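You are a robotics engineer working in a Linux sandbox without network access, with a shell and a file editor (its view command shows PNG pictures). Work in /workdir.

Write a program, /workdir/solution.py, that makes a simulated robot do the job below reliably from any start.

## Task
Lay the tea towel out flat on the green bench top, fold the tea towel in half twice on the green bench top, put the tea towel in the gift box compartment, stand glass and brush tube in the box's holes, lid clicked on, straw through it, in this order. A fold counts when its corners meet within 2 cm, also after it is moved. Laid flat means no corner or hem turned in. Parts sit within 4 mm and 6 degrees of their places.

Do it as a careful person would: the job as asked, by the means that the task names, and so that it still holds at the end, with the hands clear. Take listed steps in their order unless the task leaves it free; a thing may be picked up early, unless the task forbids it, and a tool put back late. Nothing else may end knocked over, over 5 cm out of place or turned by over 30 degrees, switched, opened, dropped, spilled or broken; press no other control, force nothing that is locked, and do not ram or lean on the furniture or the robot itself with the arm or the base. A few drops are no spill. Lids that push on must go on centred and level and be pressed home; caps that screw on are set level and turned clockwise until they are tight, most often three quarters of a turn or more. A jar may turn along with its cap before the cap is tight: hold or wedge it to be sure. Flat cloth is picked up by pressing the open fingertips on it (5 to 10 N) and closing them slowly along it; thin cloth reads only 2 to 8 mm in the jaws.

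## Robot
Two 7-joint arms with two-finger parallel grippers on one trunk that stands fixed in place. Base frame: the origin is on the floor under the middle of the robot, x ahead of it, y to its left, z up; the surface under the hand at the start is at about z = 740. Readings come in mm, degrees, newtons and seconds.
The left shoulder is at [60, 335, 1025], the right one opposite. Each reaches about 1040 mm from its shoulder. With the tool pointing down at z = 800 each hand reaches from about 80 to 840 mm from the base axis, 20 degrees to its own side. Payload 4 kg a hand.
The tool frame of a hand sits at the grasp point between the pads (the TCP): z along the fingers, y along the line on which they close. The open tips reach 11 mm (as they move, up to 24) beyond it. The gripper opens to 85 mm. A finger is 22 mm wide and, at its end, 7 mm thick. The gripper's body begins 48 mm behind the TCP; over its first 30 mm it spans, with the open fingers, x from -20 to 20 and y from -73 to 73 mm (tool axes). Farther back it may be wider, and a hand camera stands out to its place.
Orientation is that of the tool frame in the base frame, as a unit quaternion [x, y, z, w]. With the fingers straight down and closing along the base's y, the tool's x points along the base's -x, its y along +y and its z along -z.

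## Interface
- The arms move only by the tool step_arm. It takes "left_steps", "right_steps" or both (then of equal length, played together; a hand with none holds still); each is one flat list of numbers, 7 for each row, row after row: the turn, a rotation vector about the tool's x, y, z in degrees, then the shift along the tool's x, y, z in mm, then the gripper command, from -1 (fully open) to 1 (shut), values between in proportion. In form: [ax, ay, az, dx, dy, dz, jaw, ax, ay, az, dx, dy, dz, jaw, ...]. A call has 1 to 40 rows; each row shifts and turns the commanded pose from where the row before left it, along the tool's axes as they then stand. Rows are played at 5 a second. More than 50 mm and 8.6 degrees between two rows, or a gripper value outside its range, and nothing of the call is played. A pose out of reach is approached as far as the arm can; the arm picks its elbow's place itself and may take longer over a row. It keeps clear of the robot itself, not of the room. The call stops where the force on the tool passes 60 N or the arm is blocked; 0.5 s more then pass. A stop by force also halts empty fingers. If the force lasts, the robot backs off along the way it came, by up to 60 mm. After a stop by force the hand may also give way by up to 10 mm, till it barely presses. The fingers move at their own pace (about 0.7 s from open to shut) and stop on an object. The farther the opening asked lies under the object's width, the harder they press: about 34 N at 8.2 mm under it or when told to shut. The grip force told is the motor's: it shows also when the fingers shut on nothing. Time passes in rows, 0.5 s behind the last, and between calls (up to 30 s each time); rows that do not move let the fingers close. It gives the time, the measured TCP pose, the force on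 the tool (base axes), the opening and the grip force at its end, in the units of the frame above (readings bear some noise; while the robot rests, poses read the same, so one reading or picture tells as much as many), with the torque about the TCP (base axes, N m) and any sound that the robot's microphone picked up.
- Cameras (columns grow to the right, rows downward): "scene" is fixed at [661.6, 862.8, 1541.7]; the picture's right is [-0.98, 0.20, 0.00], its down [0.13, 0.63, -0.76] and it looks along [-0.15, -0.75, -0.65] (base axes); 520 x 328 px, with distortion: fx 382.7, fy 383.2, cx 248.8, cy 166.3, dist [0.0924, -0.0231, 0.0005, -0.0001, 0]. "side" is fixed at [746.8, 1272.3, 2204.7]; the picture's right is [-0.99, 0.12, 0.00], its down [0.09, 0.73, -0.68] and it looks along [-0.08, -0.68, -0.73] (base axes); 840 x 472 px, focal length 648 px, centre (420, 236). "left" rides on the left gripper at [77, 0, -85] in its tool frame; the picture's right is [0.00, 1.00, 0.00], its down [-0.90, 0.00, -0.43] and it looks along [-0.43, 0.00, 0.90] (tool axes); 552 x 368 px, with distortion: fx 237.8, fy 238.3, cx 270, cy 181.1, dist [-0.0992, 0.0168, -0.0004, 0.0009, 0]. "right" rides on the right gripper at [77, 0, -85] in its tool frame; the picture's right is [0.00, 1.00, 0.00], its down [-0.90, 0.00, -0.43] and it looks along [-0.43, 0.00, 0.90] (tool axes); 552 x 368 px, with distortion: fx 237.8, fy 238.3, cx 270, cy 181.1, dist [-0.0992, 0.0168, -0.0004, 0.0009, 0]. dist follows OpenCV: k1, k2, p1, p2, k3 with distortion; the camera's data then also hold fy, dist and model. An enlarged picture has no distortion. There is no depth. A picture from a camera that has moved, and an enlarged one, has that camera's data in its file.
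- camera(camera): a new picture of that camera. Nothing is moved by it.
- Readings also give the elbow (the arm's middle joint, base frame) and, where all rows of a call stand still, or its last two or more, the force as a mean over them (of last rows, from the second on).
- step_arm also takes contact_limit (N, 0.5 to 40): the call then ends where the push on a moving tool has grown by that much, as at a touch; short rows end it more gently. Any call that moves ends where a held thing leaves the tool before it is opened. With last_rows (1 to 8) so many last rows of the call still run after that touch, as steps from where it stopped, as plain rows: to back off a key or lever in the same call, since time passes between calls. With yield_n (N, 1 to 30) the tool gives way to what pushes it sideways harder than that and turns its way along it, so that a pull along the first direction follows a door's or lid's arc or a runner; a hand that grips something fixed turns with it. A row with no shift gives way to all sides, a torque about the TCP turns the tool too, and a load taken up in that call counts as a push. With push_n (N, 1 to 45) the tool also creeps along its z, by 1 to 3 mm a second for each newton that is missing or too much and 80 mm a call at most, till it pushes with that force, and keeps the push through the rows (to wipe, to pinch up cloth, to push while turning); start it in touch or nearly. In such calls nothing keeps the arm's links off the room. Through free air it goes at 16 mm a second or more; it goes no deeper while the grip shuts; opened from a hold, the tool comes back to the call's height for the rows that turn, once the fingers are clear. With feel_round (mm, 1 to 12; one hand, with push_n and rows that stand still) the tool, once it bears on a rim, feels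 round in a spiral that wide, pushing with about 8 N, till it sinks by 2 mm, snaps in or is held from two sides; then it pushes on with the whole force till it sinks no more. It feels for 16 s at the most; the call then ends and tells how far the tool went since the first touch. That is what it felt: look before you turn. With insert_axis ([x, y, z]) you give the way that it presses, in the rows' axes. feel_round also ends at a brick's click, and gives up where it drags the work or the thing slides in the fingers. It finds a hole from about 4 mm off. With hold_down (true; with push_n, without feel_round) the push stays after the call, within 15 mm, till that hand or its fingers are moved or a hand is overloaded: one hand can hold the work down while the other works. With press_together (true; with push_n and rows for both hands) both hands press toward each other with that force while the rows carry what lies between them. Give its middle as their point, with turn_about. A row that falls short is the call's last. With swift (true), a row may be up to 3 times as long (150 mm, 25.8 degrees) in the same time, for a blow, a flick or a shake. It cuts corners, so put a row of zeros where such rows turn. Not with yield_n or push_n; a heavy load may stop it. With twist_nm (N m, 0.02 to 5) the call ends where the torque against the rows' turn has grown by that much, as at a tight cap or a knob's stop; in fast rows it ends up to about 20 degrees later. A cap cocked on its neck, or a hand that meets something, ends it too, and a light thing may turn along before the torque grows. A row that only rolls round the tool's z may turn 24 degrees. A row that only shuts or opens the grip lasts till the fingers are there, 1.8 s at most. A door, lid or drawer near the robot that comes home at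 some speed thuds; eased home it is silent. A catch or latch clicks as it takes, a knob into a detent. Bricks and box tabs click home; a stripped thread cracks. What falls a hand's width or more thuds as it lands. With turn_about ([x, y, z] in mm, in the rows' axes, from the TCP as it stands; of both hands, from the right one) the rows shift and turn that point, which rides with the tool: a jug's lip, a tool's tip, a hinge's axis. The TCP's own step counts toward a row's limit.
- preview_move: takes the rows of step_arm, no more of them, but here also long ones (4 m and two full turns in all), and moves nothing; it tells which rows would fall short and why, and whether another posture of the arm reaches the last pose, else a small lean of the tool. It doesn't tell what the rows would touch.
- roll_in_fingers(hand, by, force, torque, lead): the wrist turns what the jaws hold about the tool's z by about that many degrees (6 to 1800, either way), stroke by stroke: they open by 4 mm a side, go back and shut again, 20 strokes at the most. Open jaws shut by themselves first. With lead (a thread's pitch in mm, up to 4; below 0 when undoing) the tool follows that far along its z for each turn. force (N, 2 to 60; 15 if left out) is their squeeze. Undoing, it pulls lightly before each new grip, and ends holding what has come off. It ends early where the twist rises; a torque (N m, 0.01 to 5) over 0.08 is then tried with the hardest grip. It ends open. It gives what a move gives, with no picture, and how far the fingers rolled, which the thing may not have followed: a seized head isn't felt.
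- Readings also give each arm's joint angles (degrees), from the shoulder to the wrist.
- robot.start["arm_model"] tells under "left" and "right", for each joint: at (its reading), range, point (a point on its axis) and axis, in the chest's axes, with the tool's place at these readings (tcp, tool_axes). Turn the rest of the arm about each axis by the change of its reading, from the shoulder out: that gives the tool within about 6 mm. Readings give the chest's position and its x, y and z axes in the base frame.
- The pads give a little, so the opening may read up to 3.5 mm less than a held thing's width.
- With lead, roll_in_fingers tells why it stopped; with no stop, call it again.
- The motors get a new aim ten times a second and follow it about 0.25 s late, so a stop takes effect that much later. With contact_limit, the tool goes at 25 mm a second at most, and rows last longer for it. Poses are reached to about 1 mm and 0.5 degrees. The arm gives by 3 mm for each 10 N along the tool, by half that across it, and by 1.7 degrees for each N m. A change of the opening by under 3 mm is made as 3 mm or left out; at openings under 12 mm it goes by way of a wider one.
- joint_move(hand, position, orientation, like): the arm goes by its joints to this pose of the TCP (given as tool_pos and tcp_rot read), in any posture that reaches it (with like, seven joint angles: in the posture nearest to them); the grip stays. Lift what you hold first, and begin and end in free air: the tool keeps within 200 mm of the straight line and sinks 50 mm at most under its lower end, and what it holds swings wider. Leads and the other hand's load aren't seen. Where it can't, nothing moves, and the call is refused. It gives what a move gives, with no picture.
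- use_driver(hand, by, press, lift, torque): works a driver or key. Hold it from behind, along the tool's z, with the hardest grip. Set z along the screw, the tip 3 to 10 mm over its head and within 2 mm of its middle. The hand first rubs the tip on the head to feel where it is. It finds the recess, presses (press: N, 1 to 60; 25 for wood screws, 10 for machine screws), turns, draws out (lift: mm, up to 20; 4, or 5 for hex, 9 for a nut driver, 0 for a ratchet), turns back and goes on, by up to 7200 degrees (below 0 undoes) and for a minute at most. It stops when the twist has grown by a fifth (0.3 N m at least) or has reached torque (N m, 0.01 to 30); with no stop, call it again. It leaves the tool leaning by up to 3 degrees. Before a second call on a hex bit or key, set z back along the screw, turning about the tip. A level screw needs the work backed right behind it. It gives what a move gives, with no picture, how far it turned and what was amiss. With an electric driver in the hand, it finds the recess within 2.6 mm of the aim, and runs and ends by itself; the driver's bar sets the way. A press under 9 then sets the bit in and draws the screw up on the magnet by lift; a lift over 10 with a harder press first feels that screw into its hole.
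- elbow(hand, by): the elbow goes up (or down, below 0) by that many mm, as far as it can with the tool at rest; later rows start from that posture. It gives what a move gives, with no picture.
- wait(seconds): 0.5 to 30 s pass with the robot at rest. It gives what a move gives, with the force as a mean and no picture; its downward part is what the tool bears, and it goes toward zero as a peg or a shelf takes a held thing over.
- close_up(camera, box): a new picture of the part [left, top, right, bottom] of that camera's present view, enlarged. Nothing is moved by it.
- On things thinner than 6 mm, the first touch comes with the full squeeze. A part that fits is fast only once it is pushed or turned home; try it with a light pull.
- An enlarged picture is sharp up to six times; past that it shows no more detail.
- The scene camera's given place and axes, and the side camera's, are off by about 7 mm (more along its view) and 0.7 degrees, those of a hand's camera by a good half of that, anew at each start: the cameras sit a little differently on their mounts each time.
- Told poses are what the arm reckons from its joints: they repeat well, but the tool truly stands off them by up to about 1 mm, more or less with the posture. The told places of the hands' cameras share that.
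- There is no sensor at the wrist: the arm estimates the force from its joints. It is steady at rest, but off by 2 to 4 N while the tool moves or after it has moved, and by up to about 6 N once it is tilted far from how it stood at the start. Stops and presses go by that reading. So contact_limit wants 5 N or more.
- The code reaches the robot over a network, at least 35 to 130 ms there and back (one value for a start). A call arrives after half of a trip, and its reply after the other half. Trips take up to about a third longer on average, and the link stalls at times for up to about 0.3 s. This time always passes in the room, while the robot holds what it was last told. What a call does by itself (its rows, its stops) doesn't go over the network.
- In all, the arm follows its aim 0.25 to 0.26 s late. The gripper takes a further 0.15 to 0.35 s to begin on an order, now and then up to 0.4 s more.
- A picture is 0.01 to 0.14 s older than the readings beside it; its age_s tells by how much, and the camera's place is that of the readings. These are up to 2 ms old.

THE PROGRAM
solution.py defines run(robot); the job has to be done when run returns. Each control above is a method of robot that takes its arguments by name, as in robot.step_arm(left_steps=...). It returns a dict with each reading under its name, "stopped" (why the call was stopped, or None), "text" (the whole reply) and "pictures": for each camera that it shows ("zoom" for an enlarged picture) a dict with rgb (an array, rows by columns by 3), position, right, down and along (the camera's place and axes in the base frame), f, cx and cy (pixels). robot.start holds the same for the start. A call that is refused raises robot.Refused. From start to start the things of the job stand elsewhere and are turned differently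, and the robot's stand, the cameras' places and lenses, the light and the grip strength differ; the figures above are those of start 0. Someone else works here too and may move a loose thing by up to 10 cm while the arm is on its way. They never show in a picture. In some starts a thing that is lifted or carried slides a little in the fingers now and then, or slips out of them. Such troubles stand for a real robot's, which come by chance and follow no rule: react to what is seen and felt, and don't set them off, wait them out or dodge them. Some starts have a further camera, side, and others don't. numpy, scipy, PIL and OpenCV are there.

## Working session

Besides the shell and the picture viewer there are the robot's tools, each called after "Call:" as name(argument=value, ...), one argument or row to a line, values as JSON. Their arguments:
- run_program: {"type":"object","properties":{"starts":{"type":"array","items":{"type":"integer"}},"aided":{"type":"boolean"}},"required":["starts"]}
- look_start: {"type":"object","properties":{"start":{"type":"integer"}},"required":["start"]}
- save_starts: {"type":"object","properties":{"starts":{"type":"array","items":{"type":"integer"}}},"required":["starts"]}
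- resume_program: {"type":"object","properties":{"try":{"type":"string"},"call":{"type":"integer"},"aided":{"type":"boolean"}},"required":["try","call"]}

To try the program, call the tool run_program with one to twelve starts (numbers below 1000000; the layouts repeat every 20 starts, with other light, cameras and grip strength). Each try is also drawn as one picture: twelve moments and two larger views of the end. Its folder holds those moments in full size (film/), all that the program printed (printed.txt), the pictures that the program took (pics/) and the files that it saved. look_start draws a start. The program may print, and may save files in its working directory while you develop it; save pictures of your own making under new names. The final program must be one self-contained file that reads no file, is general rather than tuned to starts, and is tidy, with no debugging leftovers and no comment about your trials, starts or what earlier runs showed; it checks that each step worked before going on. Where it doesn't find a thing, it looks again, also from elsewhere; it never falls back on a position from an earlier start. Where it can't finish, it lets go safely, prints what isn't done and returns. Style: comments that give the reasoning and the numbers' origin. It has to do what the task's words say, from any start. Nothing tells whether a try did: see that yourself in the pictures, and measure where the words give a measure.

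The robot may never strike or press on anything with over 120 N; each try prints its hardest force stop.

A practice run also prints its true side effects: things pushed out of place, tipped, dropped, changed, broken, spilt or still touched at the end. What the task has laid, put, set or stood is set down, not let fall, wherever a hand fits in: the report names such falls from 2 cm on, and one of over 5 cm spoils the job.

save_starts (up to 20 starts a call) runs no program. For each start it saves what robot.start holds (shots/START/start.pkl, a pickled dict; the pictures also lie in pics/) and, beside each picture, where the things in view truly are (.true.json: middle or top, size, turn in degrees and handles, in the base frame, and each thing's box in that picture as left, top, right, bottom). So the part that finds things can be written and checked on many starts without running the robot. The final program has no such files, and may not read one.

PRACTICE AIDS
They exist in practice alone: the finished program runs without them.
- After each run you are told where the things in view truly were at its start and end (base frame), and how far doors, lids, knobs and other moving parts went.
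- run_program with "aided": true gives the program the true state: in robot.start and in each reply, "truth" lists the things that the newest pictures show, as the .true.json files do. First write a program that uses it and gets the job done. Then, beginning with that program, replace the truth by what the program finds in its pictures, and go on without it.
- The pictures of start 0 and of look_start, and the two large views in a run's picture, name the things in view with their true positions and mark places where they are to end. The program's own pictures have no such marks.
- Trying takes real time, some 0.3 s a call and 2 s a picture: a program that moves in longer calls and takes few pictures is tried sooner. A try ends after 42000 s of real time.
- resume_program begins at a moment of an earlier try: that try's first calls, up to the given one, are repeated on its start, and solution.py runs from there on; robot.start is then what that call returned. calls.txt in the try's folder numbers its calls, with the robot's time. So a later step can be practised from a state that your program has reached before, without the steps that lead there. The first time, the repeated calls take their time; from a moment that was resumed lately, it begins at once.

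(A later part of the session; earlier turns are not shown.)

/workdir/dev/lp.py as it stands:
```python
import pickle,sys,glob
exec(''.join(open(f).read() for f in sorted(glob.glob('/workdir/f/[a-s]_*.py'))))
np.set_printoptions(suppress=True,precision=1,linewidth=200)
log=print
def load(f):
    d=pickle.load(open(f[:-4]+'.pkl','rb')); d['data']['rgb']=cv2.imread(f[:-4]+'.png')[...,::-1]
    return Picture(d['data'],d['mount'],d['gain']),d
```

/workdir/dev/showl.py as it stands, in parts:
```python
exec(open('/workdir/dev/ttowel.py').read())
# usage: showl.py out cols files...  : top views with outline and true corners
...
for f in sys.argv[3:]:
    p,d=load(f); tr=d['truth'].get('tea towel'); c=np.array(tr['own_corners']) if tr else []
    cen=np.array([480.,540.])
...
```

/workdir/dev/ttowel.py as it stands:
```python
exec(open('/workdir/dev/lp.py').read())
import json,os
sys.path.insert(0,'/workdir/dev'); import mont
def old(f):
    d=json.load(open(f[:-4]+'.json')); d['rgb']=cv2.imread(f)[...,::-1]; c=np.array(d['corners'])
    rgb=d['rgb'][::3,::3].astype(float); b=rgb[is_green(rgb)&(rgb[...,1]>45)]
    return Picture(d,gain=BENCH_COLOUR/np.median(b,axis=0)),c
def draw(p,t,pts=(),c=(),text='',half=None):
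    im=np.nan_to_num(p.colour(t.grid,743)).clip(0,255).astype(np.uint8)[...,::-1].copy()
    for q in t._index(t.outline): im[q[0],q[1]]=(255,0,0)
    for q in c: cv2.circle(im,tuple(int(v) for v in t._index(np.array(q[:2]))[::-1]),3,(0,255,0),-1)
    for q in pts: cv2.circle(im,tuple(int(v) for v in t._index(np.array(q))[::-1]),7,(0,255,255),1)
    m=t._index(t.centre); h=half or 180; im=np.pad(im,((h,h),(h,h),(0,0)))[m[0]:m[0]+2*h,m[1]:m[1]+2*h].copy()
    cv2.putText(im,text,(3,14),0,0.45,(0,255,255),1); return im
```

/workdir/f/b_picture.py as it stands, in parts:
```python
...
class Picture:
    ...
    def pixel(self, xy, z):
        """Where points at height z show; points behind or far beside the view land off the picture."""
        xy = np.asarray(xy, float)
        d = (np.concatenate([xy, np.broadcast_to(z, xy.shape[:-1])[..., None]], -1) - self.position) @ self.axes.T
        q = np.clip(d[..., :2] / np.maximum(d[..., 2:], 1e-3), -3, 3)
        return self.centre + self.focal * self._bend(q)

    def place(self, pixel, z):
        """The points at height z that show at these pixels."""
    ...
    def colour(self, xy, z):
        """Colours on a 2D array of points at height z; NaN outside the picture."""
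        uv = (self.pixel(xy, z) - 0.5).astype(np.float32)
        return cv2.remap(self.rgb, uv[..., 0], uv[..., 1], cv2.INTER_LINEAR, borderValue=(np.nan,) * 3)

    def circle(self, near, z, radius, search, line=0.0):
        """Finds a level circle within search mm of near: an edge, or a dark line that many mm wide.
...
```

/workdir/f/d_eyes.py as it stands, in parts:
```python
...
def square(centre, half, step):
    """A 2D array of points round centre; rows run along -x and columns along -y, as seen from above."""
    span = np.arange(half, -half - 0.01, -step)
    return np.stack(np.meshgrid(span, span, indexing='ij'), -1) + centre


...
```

View /workdir/v/m.png

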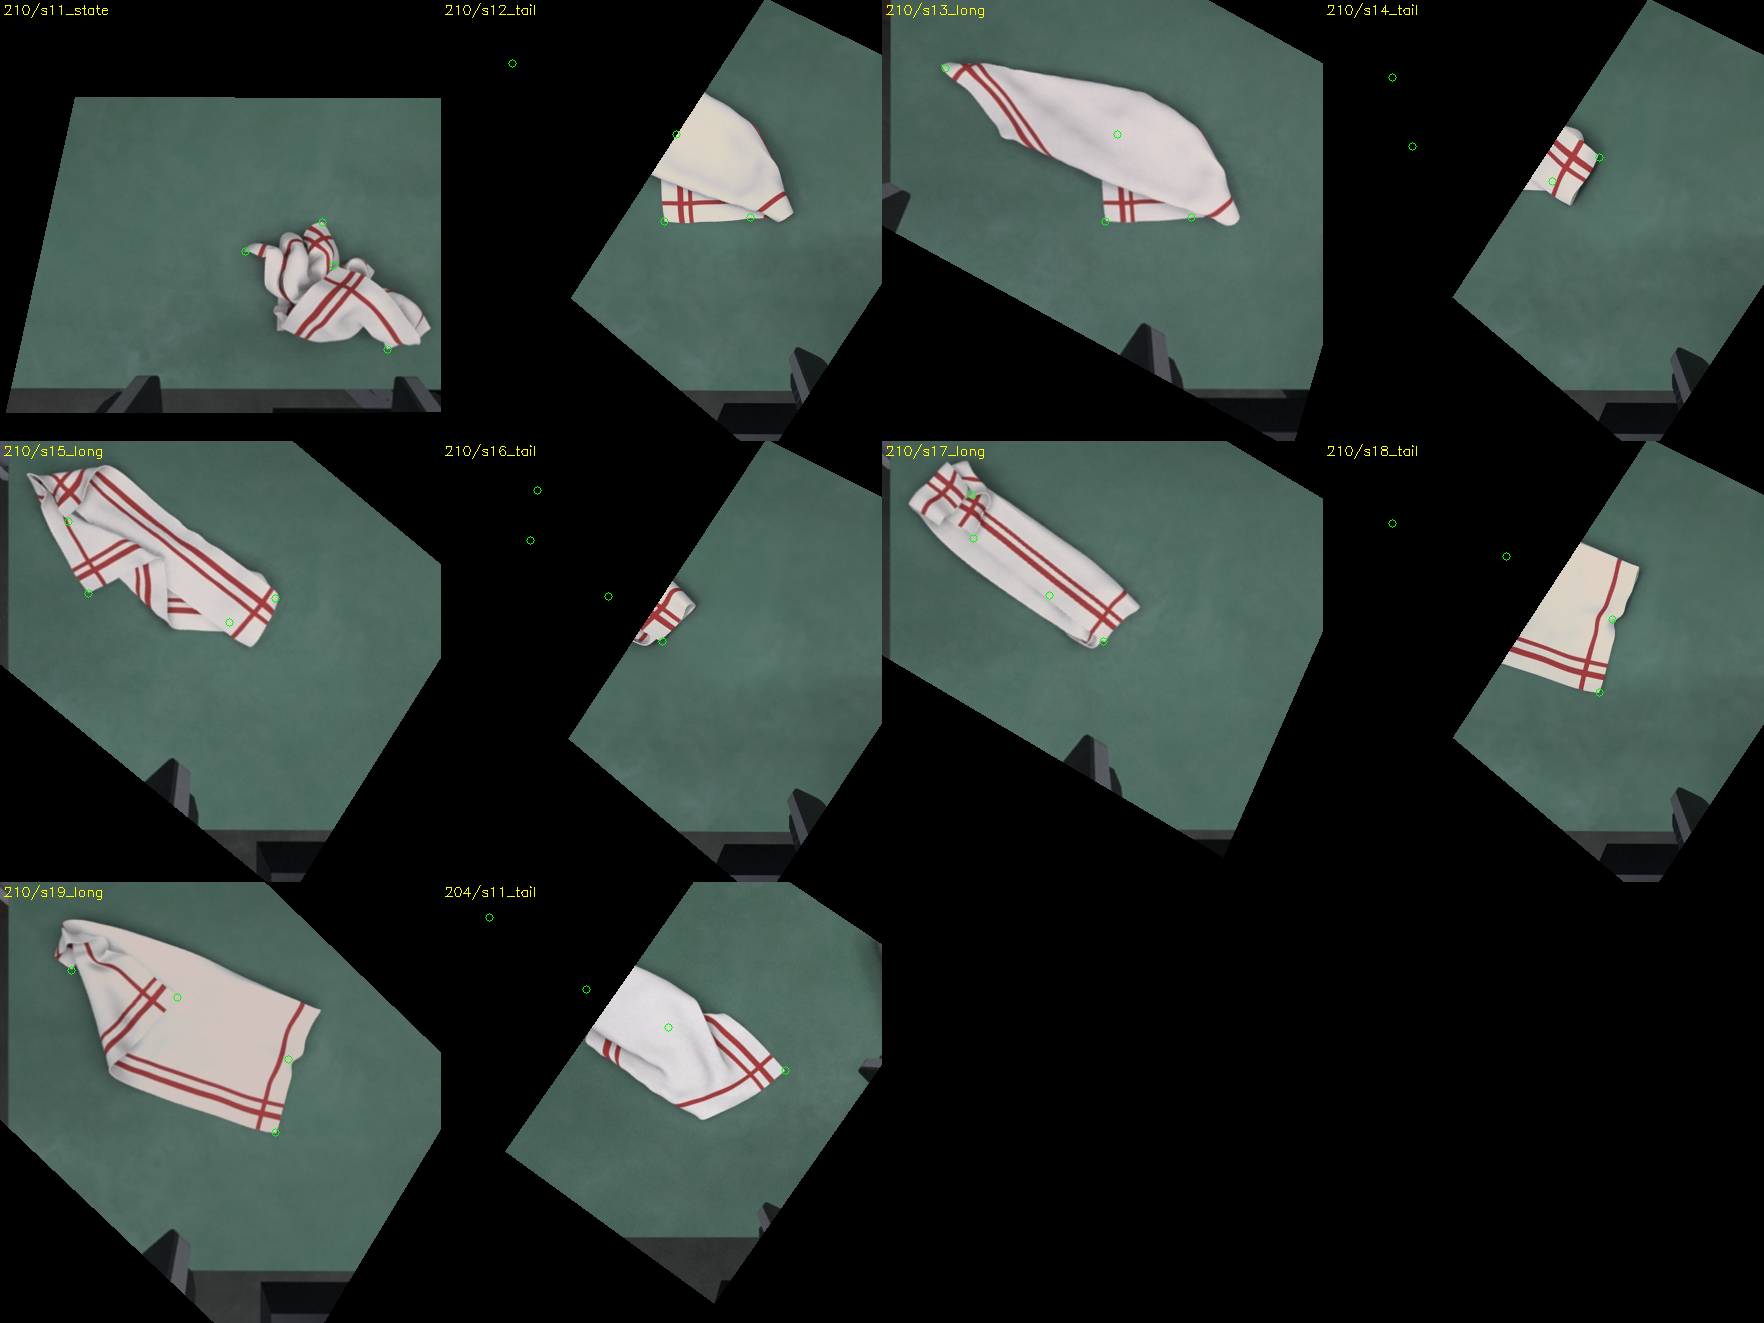

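```bash
cd /workdir; ls runs/022_start210/film; cat runs/022_start210/calls.txt | tail -60 | tr '\n' ';'; grep -A1 "LOOK" runs/022_start210/log.txt | grep true | cut -c1-200
```

```text
00_0s.png
01_12s.png
02_25s.png
03_37s.png
04_54s.png
05_68s.png
06_74s.png
07_88s.png
08_101s.png
09_114s.png
10_133s.png
11_141s.png
8 12.2 s step_arm;9 12.2 s close_up;10 15.1 s step_arm;11 15.1 s close_up;12 19.3 s step_arm;13 21.6 s step_arm;14 21.6 s close_up;15 24.6 s step_arm;16 24.6 s close_up;17 27.5 s step_arm;18 27.6 s close_up;19 31.6 s step_arm;20 33.6 s step_arm;21 33.6 s close_up;22 37.0 s step_arm;23 37.1 s close_up;24 40.1 s step_arm;25 41.0 s step_arm;26 42.0 s step_arm;27 45.0 s step_arm;28 49.2 s step_arm;29 54.4 s step_arm;30 56.9 s step_arm;31 56.9 s close_up;32 59.3 s step_arm;33 62.5 s step_arm;34 62.5 s close_up;35 66.0 s step_arm;36 66.9 s step_arm;37 67.9 s step_arm;38 70.4 s step_arm;39 74.4 s step_arm;40 79.3 s step_arm;41 81.7 s step_arm;42 81.7 s close_up;43 84.1 s step_arm;44 87.7 s step_arm;45 87.8 s close_up;46 91.2 s step_arm;47 92.1 s step_arm;48 93.1 s step_arm;49 96.7 s step_arm;50 101.0 s step_arm;51 106.0 s step_arm;52 108.5 s step_arm;53 108.5 s close_up;54 111.1 s step_arm;55 114.5 s step_arm;56 114.5 s close_up;57 118.4 s step_arm;58 119.4 s step_arm;59 120.3 s step_arm;60 122.9 s step_arm;61 127.2 s step_arm;62 132.6 s step_arm;63 134.9 s step_arm;64 135.0 s close_up;65 137.6 s step_arm;66 141.2 s step_arm;67 141.2 s close_up;     true [[433, 502, 755], [477, 387, 741], [287, 290, 741], [412, 370, 763]] open 0.21 top 801.0 sides [123, 213, 150, 133] diag 257 70
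     true [[715, 764, 780], [609, 517, 741], [485, 406, 741], [479, 535, 741]] open 0.41 top 798.0 sides [271, 166, 129, 331] diag 427 131
     true [[708, 776, 753], [609, 517, 741], [485, 406, 741], [479, 535, 741]] open 0.43 top 770.0 sides [277, 166, 129, 332] diag 432 131
     true [[539, 527, 741], [575, 456, 749], [695, 767, 782], [591, 736, 741]] open 0.35 top 810.0 sides [80, 334, 116, 215] diag 289 280
     true [[539, 527, 741], [575, 457, 749], [690, 768, 759], [582, 738, 741]] open 0.38 top 783.0 sides [79, 331, 113, 215] diag 284 281
     true [[662, 736, 755], [736, 726, 782], [578, 620, 741], [510, 538, 749]] open 0.29 top 800.0 sides [79, 194, 106, 249] diag 143 295
     true [[665, 733, 754], [730, 736, 774], [579, 620, 741], [510, 538, 749]] open 0.31 top 779.0 sides [68, 193, 107, 249] diag 142 297
     true [[543, 437, 749], [434, 456, 743], [637, 596, 744], [687, 766, 744]] open 0.53 top 786.0 sides [110, 246, 177, 359] diag 184 400
     true [[544, 438, 741], [435, 457, 744], [638, 604, 744], [678, 763, 741]] open 0.55 top 780.0 sides [110, 250, 163, 351] diag 190 390
```

View /workdir/runs/022_start210/film.png

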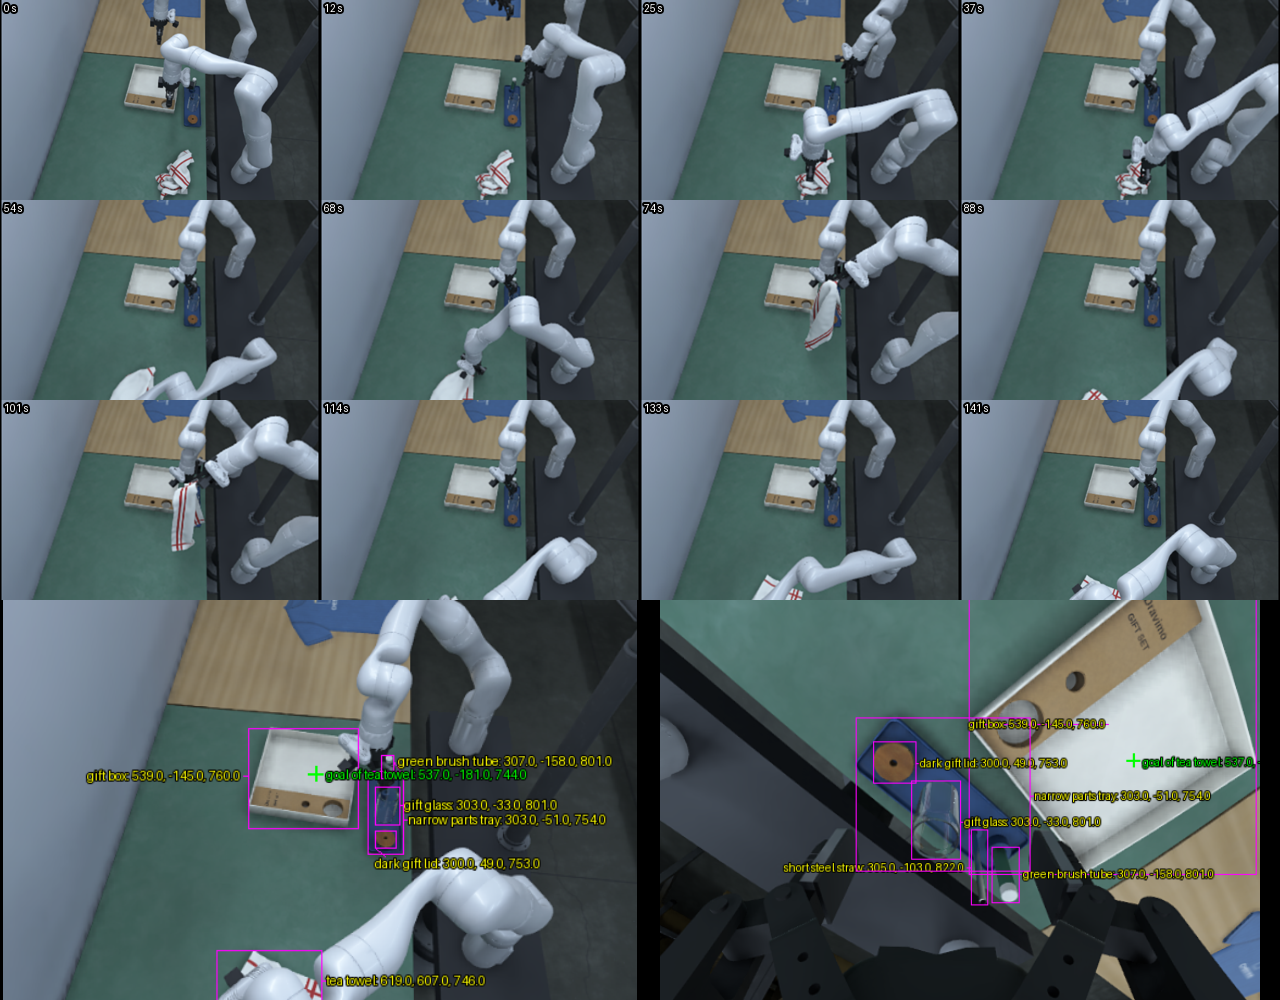

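```bash
cd /workdir; grep -E "PINCH|STOP|TEXT|style|line [0-9]+, in" runs/022_start200/log.txt | cut -c1-220; for s in 201 208 209 214 215 217 219; do grep -E "PINCH" runs/022_start$s/log.txt | head -3 | cut -c1-120; done; grep -h "STOP\|TEXT" runs/022_start2*/log.txt | cut -c1-110 | sed 's/[0-9.]\+/N/g' | sort | uniq -c
```

```text
{'styles': ['press', 'wide14', 'wide28', 'tilt', 'loose', 'high', 'press', 'wide14', 'wide28'], 'spare': 5, 'shake': 0, 'off': 62}
  PINCH left OK [465.7, 535.2] yaw 221 W 58 lean [0.1, 0.1] F 5.2 w 1.4
  PINCH right OK [439.9, 347.3] yaw -124 W 58 lean [6.5, 9.4] F 8.5 w 1.4
  PINCH left OK [523.5, 543.9] yaw 236 W 52 lean [-1.6, 1.1] F 7.1 w 2.5
style press
  STOP stopped in row 7 (right hand): the held thing left the tool; the commanded pose is now the measured one
  File "solution.py", line 1314, in run
  File "solution.py", line 970, in lay_flat
  File "solution.py", line 924, in open_up
  File "solution.py", line 932, in lay
  File "solution.py", line 752, in go
  PINCH left OK [526.0, 491.4] yaw 222 W 58 lean [-0.0, 0.1] F 4.6 w 2.1
  PINCH right OK [438.8, 365.0] yaw -126 W 58 lean [8.2, 11.5] F 4.1 w 2.3
  PINCH left OK [511.6, 539.0] yaw 237 W 52 lean [-1.6, 1.1] F 2.9 w 3.1
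  PINCH left OK [543.3, 537.0] yaw 225 W 58 lean [0.0, -0.1] F 6.4 w 1.7
  PINCH right OK [471.5, 370.9] yaw -120 W 58 lean [9.2, 15.6] F 4.3 w 2.0
  PINCH left OK [520.5, 587.6] yaw 236 W 52 lean [-1.7, 1.3] F 8.3 w 2.4
  PINCH left OK [615.3, 476.0] yaw 204 W 58 lean [0.2, 0.0] F 3.4 w 2.0
  PINCH right OK [461.7, 378.3] yaw -121 W 58 lean [9.4, 15.8] F 4.8 w 2.0
  PINCH left OK [516.1, 606.5] yaw 237 W 52 lean [-1.4, 1.2] F 7.3 w 2.8
  PINCH left OK [495.2, 521.6] yaw 227 W 58 lean [0.2, 0.1] F 8.9 w 2.4
  PINCH right OK [509.0, 378.2] yaw -116 W 58 lean [10.4, 20.6] F 6.9 w 3.6
  PINCH left OK [484.7, 611.1] yaw 240 W 52 lean [-1.8, 1.1] F 6.5 w 2.9
  PINCH left OK [529.2, 477.1] yaw 215 W 58 lean [0.3, 0.2] F 3.7 w 1.5
  PINCH right OK [414.6, 409.5] yaw -128 W 58 lean [12.4, 15.5] F 6.2 w 2.0
  PINCH left OK [520.9, 647.5] yaw 236 W 52 lean [-1.8, 1.1] F 4.7 w 2.4
  PINCH left OK [585.3, 526.5] yaw 215 W 58 lean [0.1, 0.0] F 4.4 w 1.9
  PINCH right OK [429.5, 396.6] yaw -126 W 58 lean [11.1, 15.7] F 0.7 w 1.9
  PINCH left OK [503.8, 577.4] yaw 238 W 52 lean [-1.9, 0.9] F 9.2 w 2.2
  PINCH left OK [586.9, 616.8] yaw 204 W 58 lean [0.2, -0.3] F 6.6 w 2.1
  PINCH right OK [455.5, 405.9] yaw -123 W 58 lean [12.1, 19.0] F 4.9 w 2.1
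  PINCH left OK [505.6, 634.4] yaw 237 W 52 lean [-1.8, 1.2] F 5.5 w 2.9
      3   STOP stopped in row N (left hand): the held thing left the tool; the commanded pose is now the measured one
      3   STOP stopped in row N (right hand): the held thing left the tool; the commanded pose is now the measured on
      1   STOP stopped in row N (right hand): the held thing left the tool; the commanded pose is now the measured one
      1   TEXT left hand out of reach, approached as far as the arm can: row N (row N: joint N at its end (N is at t
      6   TEXT left hand out of reach, approached as far as the arm can: row N (row N: joint N at its end (N is at the
      1   TEXT left hand out of reach, approached as far as the arm can: row N (row N: joint N, N at its end (N is a
      1   TEXT right hand out of reach, approached as far as the arm can: row N (row N: joint N at its end (N is at th
```

View /workdir/runs/022_start200/film.png

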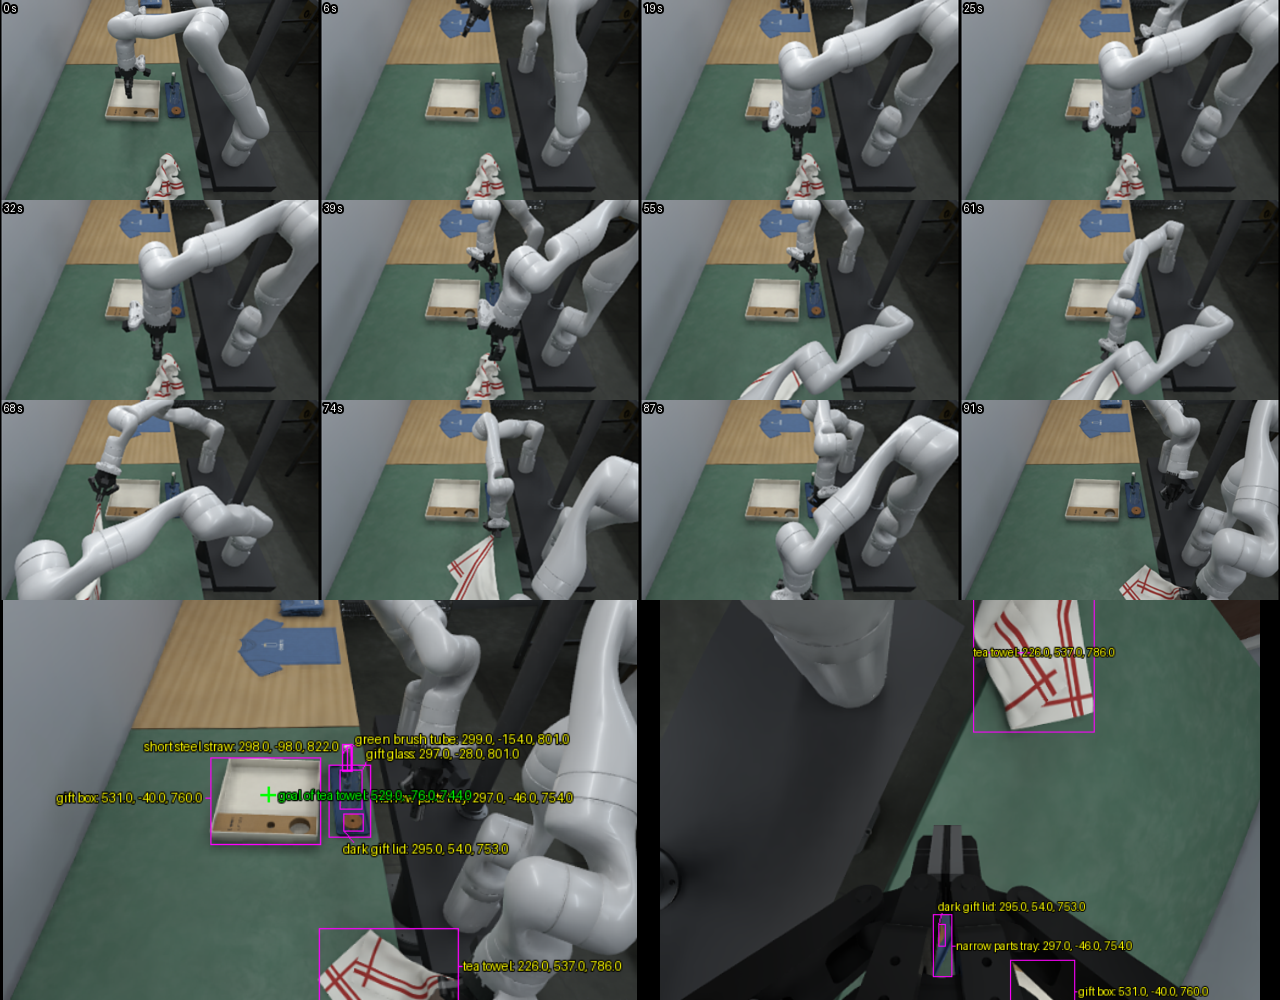

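```bash
cd /workdir; cat > dev/showz.py <<'E'
exec(open('/workdir/dev/ttowel.py').read())
# usage: showz.py out cols half step files...  : top views centred on the true towel
ims=[]; half=float(sys.argv[3]); st=float(sys.argv[4])
for f in sys.argv[5:]:
    p,d=load(f); tr=d['truth'].get('tea towel'); c=np.array(tr['own_corners']) if tr else []
    cen=np.array((tr.get('centre') or tr.get('top'))[:2],float) if tr else np.array([400.,640])
    if os.environ.get('CORNER'): cen=c[np.argsort(-c[:,0])[:int(os.environ['CORNER'])],:2].mean(0)
    g=square(cen,half,st); im=np.nan_to_num(p.colour(g,float(os.environ.get('Z',746)))).clip(0,255).astype(np.uint8)[...,::-1].copy()
    ix=lambda q:tuple(int(v) for v in np.round((g[0,0]-np.array(q[:2]))/st)[::-1])
    for i,q in enumerate(c):
        u=ix(p.place(p.pixel(q[:2],q[2]),float(os.environ.get('Z',746)))); cv2.circle(im,u,3,[(0,255,0),(255,0,0),(0,255,255),(255,0,255)][i],1)
    cv2.putText(im,f.split('start')[1][:-4],(3,14),0,0.45,(0,255,255),1); ims.append(im)
n=int(sys.argv[2]); ims+=[np.zeros_like(ims[0])]*(-len(ims)%n)
cv2.imwrite(sys.argv[1],np.vstack([np.hstack(ims[i:i+n]) for i in range(0,len(ims),n)]))
E
python3 dev/showz.py v/m.png 5 160 0.9 $(for s in 215 217; do ls runs/022_start$s/s*_{f2over,fold2,stack,box}.png | sort; done)
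```

```text
(no output)
```

View /workdir/v/m.png

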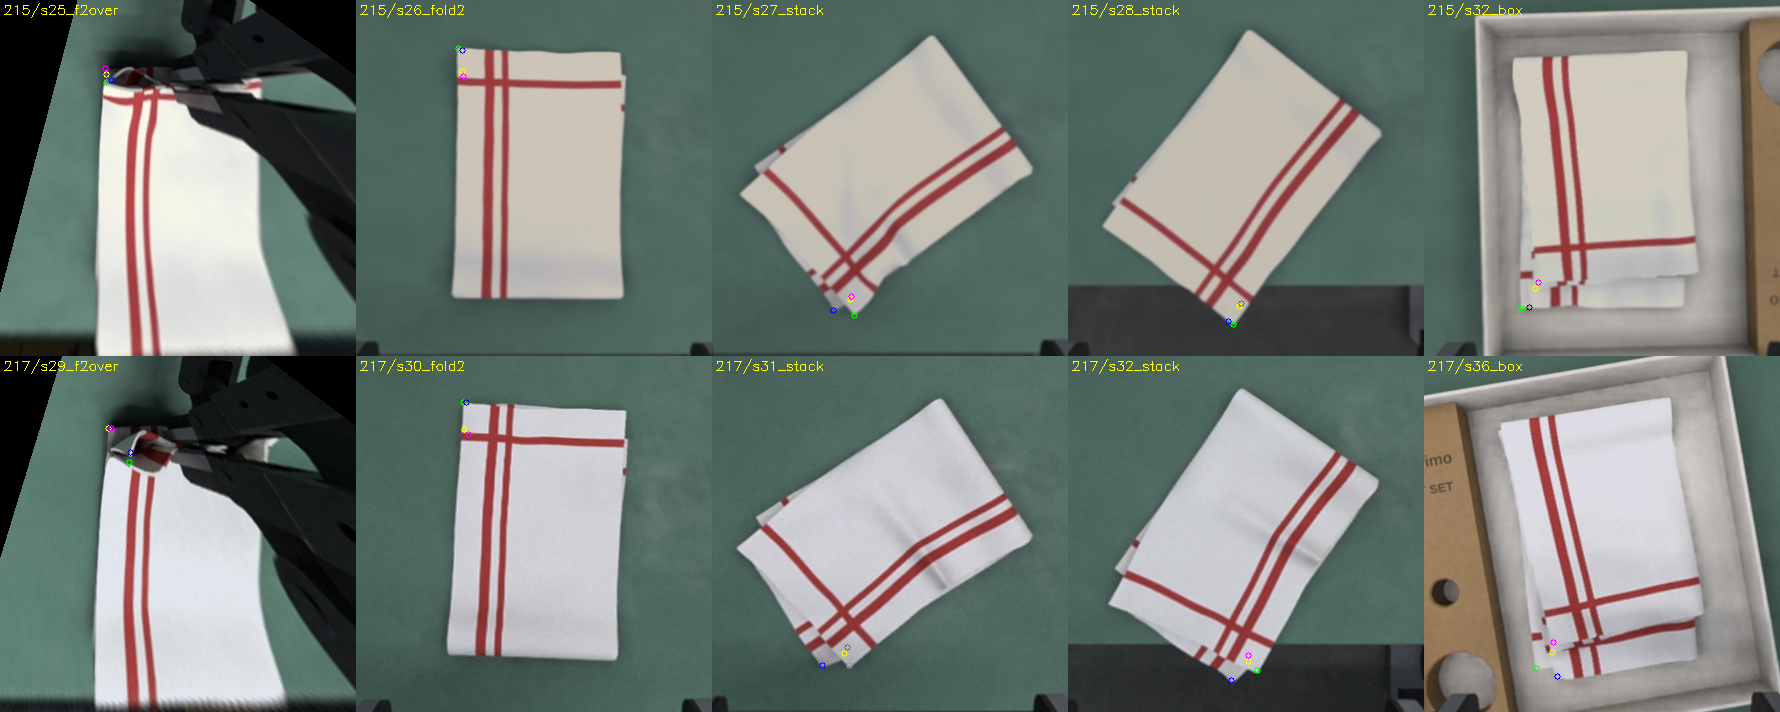

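```bash
cd /workdir; ls dev; cat dev/second.py | cut -c1-220; for r in 015 018; do echo == $r; cat runs/${r}_start6/log.txt 2>/dev/null | cut -c1-210 | tail -45; done
```

```text
base.py
clamp.py
cloth.py
colstat.py
dry10.py
dry11.py
dry5.py
dry6.py
dry8.py
dry9.py
dryc.py
exp10a.py
exp11a.py
exp2.py
exp3.py
exp4.py
exp5.py
exp6.py
exp7.py
exp8.py
exp9a.py
fake.py
geo.py
holes.py
kin.py
lp.py
mont.py
rect.py
second.py
showl.py
showz.py
sum4.sh
survey.py
tfind.py
ttowel.py
var.sh
def ends(c):
    o = np.argsort(np.linalg.norm(c - c[0], axis=1)); a, b = o[:2], o[2:]
    return (a, b) if c[a, 1].mean() - c[a, 0].mean() > c[b, 1].mean() - c[b, 0].mean() else (b, a)
def spread(c): return max(np.linalg.norm(c[i] - c[j]) for i, j in ALL)
def stack(tag, c, b, order):
    m = c[:, :2].mean(0); log(tag, 'max', int(spread(c)), 'along/across', [turn(c[i, :2] - m, -b).round().astype(int).tolist() for i in order], 'z', [int(c[i, 2] - 740) for i in order])
def slow_pinch(A, g, yaw, W, dz, step, stop=0, up=0):
    T = lambda z, w, wj=None: np.r_[tip_aim('left', g, z, yaw, w)[:6], w if wj is None else wj]
    A.move(v=[45, 30], keep=True, left=[T(55, W), T(12, W)]); A.move(v=5, keep=True, left=T(dz, W)); f0 = A.last['left_wrist_force'][2]; t0 = A.last['time_s']
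    ws = np.linspace(W, max(stop, 14), int(np.ceil((W - max(stop, 14)) / step)) + 1)
    P = [T(dz, a, b) for a, b in zip(ws, ws[1:])]
    for i, p in enumerate(P): p[:2] += (-1) ** i * 0.9 * dirv(yaw)
    A.move(keep=True, left=P); f1 = A.last['left_wrist_force'][2]; look(A, 'hump', [*(g - 50 * dirv(yaw)), 755], 60)
    A.move(keep=True, left=[T(dz + up, ws[-1]), T(dz + up, ws[-1], 0), T(dz + up, 0), T(dz + up + 2, 0)], hold=2)
    r = A.last; log('SLOW', W, 'F', f0, f1, 'w', r['left_gripper_width'], r['left_grasp_force'], 'dt', round(r['time_s'] - t0, 1))
def fold2(A, c, hem_side):
    """hem_side: unit vector from the first crease to the hems"""
    Y = 640; wide = 141; nr, fr = ends(c); pn, pf = c[nr, :2].mean(0), c[fr, :2].mean(0); u = unit(pn - pf); n = perp(u) * np.sign(perp(u) @ hem_side)
    g = (pn + pf) / 2 - n * wide * CFG['across']; W = CFG['W2']; yaw = near_yaw(ang(n), 180)
    log('before', c.astype(int).tolist()); yaw = A.near(ang(-n), 200)
    if CFG['slow']: slow_pinch(A, g, yaw, W, *CFG['slow'])
    else: grab(A, lambda k: {'left': (g, g, yaw, W + 6 * k)}, ['left'], 'f2', thick=CFG['th2'])
    look(A, 'f2_held', [*(g + 50 * n), 765], 60); go(A, rel(A, 'left', dz=70), 15); look(A, 'f2_up', [*(g + 50 * n), 825], 80); log('w', A.last['left_gripper_width'], A.last['left_grasp_force'])
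    cam_is_hem = -dirv(yaw) @ n < 0; cam_is_hem = dirv(yaw) @ n < 0
    side = 1 if cam_is_hem else -1      # hems at +y when the yaw is 270
    plus = turn([1, 0], yaw - 270)      # this half ends on top
    top_, low = (nr, fr) if u @ plus > 0 else (fr, nr)
    lo = lambda p: sorted(p, key=lambda i: c[i, 2])
    order = [*lo(low)[::-1], *lo(top_)]
    H = lambda x, z, t, dy=0: held([XE + x, Y + dy], z, t, [1, 0], 270); free = 217 - W / 2
    go(A, rel(A, 'left', dz=free - 60), 36)
    for i, how in enumerate(CFG['lays']):
        if i: go(A, arc(H, [(free + 45, 12, -35), (free - 20, 110, -15), (free - 90, free + 30, 0)]), 36)
        if how == 'edge':
            go(A, [H(-40, free + 30, 0), H(-40, 75, 0)], 36, hold=3); now(A, 'hang', ('scene', 'left'))
            go(A, arc(H, [(-40, 75, 0), (30, 55, -15), (free, 30, -35), (free + 45, 12, -35)]), 20)
        elif how == 'high':
            go(A, [H(-30, free + 30, 0), H(-30, free - 50, 0)], 36, hold=3)
            go(A, arc(H, [(-30, free - 50, 0), (40, free - 60, 0), (free - 40, 70, -25), (free + 45, 12, -35)]), 20)
        else:
            go(A, H(15, free + 30, 0), 36, hold=3)
            go(A, arc(H, [(15, free + 30, 0), (50, free - 25, 0), (45 + free * .5, free * .45, -18), (free + 25, 24, -35), (free + 45, 12, -35)]), 22)
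        stack('LAY ' + how, now(A, 'lay', ('left',)), 90, order)
    if CFG.get('quick'): raise Lost('done')
    unclamp(A, 30); A.move(left=[N, N, 900, N, 0, 0, N])
    c = top(A, [XE + 150, Y], 1040, 'fold2'); stack('FOLD2', c, 90, order)
    return c, side, order, np.array([XE + 45 + 217 - W / 2 + 15, Y])
def carry(A, c, side, order, crease, T):
    wide = 141; p = c[:, :2].mean(0); q = crease - p; b0 = ang(q) + side * np.degrees(np.arctan2(wide * CFG['across'], 212)); th = CFG['diag']
    lg, sh = dirv(b0), -side * perp(dirv(b0)); g = p + 85 * lg + wide / 2 * sh; b1 = side * th
    Yc = 640 + side * (0 if th else CFG['off']); p1 = np.array([XE - CFG['over'], Yc]); g1 = p1 + turn(g - p, b1 - b0)
    slide(A, [[*g, 180 + b0], [*g1, 180 + b1]], 4, tag='pull2'); c = top(A, [XE + 100, 640], 1040, 'pulled2'); stack('PULLED2', c, 90 + b1, order)
    y = c[:, 1].mean() - side * (0 if th else CFG['off']); c = clamp(A, y, 'k2'); stack('CLAMPED2', c, 90, order)
    hold_at = turn(np.array([XE - 6, y]) - (p1 + turn(106 * lg + wide / 2 * sh, b1 - b0)), -b1)   # from the stack's middle, in its frame
    K = T['gift box compartment']; C = np.array(K['top'][:2]); u = dirv(K['yaw'] + 90); u = u * np.sign(u @ (C - [60, 335]))
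    end = C + 22 * u + turn(hold_at, ang(u)); u = turn(u, -b1); yaw = 270 + ang(u); free = (261 if th else 217) - CFG['over'] + 6
    H = lambda x, z, t: held([XE + x, y], z, t, [1, 0], 270); B = lambda s, z, t: held(end + s * u, z, t, u, yaw)
    go(A, arc(H, [(-6, 8, 57), (-10, 120, 35), (60, free + 90, 10)]), 40, right=aim('right', [400, -330, 1050], -135, w=85))
    go(A, [B(free + 45, free + 85, 10), B(free + 45, free + 10, 10)], 40, hold=3); now(A, 'c_hang', ('scene', 'left'))
    go(A, arc(B, [(free + 45, free + 10, 10), (free - 20, free + 5, 10), (free * .55, free * .55, 25), (25, 38, 40), (0, 18, 40)]), 22); look(A, 'c_laid', half=130)
    unclamp(A, 25)
    c = top(A, C, 1060, 'box'); stack('BOX', c, ang(u) + b1 + 90, order)
== 015
PINCH f2 left OK W 46 lean [0, 0] F 8.2 w 3.5 6.4 Fxy [0.2, -0.2] dt 2.5
   f2_held [[457, 712, 741], [456, 703, 744], [482, 310, 747], [477, 313, 743]] tips [[405, 506, 765], [400, 93, 990]]
   lay [[249, 660, 741], [266, 675, 744], [290, 688, 741], [296, 627, 741]] tips [[469, 640, 755], [400, 93, 990]]
LAY plain max 61 along/across [[12, 9], [-3, 26], [-36, -21], [26, -15]] z [4, 1, 1, 1]
   hang [[203, 648, 585], [188, 673, 606], [205, 683, 604], [219, 627, 602]] tips [[191, 641, 814], [400, 93, 990]]
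   lay [[248, 674, 741], [269, 687, 747], [265, 698, 741], [248, 665, 741]] tips [[469, 640, 755], [400, 93, 990]]
LAY edge max 37 along/across [[6, -12], [-7, 10], [-16, 9], [17, -7]] z [7, 1, 1, 1]
   lay [[245, 666, 741], [268, 686, 748], [267, 703, 741], [243, 658, 741]] tips [[469, 640, 755], [400, 93, 990]]
LAY high max 51 along/across [[8, -12], [-12, 11], [-20, 13], [25, -11]] z [8, 1, 1, 1]
   hang [[199, 654, 582], [188, 678, 606], [204, 696, 602], [208, 645, 582]] tips [[191, 641, 814], [400, 93, 990]]
   lay [[246, 674, 741], [268, 689, 747], [265, 700, 741], [244, 667, 741]] tips [[470, 640, 755], [400, 93, 990]]
LAY edge max 39 along/across [[7, -12], [-8, 10], [-16, 12], [18, -9]] z [7, 1, 1, 1]
fold2 t 142.3 real 474
   towel [[246, 674, 741], [268, 689, 747], [265, 700, 741], [244, 667, 741]] open 0.27 top 774.0 sides [27, 12, 39, 7] diag 32 33
FOLD2 max 39 along/across [[7, -12], [-8, 10], [-16, 12], [18, -9]] z [7, 1, 1, 1]
pull2 F [0.3, 0.3, 3.0] [3.9, -1.6, 2.4]
pulled2 t 150.6 real 524
   towel [[193, 629, 733], [204, 652, 747], [198, 661, 737], [195, 622, 733]] open 0.28 top 774.0 sides [29, 14, 39, 7] diag 32 34
PULLED2 max 39 along/across [[5, -12], [-7, 10], [-14, 13], [16, -12]] z [7, -7, -7, -3]
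   k2_before [[193, 629, 733], [204, 652, 747], [198, 661, 737], [195, 622, 733]] tip [189.4, 640.2, 727.1]
   k2_under [[193, 629, 733], [204, 652, 747], [198, 661, 737], [195, 622, 733]] tip [243.7, 639.7, 727.8]
CLAMP k2 w 4.9 35.7 F [2.5, 0.3, 4.4] q [-126, 63, -21, 125, -61, 38, 85]
   k2_shut [[196, 628, 769], [205, 651, 763], [202, 661, 763], [197, 621, 766]] tip [227.0, 639.0, 748.2]
CLAMPED2 max 40 along/across [[11, -5], [-12, 4], [-19, 3], [21, -2]] z [23, 29, 26, 23]
   c_hang [[762, -15, 1024], [769, 6, 1013], [769, 17, 1014], [761, -22, 1023]] tips [[777, -9, 989], [399, -330, 1040]]
   c_laid [[477, 22, 795], [487, 44, 787], [487, 55, 788], [477, 15, 793]] tip [501.6, 30.1, 766.6]
box t 181.9 real 808
   towel [[456, 20, 746], [471, 42, 750], [463, 53, 745], [456, 13, 745]] open 0.27 top 775.0 sides [26, 14, 40, 7] diag 33 33
BOX max 40 along/across [[5, -13], [-8, 10], [-15, 13], [18, -11]] z [10, 6, 5, 5]
== 018
turn F [-0.6, -0.8, 4.6] [-1.6, -3.3, 4.4]
   towel [[310, 710, 741], [318, 708, 744], [742, 657, 746], [736, 653, 743]] open 0.5 top 762.0 sides [8, 427, 7, 429] diag 435 421
end [306.9, 640.9] -4.5 width 145.5
pull F [-0.1, -1.2, 8.2] [3.5, -0.7, 6.7]
   towel [[249, 710, 741], [257, 708, 744], [688, 689, 746], [683, 684, 743]] open 0.52 top 763.0 sides [8, 431, 7, 434] diag 439 426
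end [250.5, 639.8] -0.9 width 145.6
pull F [-0.8, -2.3, 8.7] [3.6, -0.5, 6.3]
   over [[207, 710, 734], [213, 708, 743], [645, 699, 746], [639, 694, 743]] tips [[266, 641, 810], [400, 93, 990]]
PULLED gaps along/across [[6, -2], [6, 5]] max 11
   k1_before [[207, 710, 734], [213, 708, 743], [645, 699, 746], [639, 694, 743]] tip [188.7, 640.0, 726.3]
   k1_under [[207, 710, 734], [213, 708, 743], [645, 699, 746], [639, 694, 743]] tip [243.4, 640.0, 727.2]
CLAMP k1 w 2.8 35.6 F [0.3, -0.5, -1.4] q [-140, 70, -40, 125, -34, 21, 59]
   k1_shut [[202, 707, 744], [209, 705, 744], [642, 700, 746], [637, 695, 743]] tip [224.7, 639.7, 744.7]
   f2_mid [[261, 706, 929], [302, 667, 907], [484, 706, 746], [479, 701, 743]] tip [250.6, 640.4, 912.0]
   f2_near [[403, 702, 800], [411, 688, 773], [484, 706, 746], [479, 701, 743]] tip [380.6, 637.8, 796.9]
   f2_over [[483, 700, 767], [480, 699, 752], [484, 705, 750], [480, 701, 741]] tip [462.8, 635.1, 756.2]
  SHORT left 50.5 er_width: 84.7 | right_grasp_force: 0.1 | right_joint angles: [47.8, 34.0, -6.3, 68.0, 3.7, 77.9, -8.7] | right_elbow: [222.0, -159.9, 1373.9] | left joints allow a turn about the tool's z of:
fold2 t 141.0 real 396
   towel [[485, 702, 749], [480, 701, 748], [485, 706, 747], [480, 701, 741]] open 0.26 top 770.0 sides [5, 7, 9, 9] diag 4 7
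FOLD2 max 9 along/across [[0, -3], [-2, 2], [-2, 2], [4, -2]] z [9, 8, 1, 7]
```

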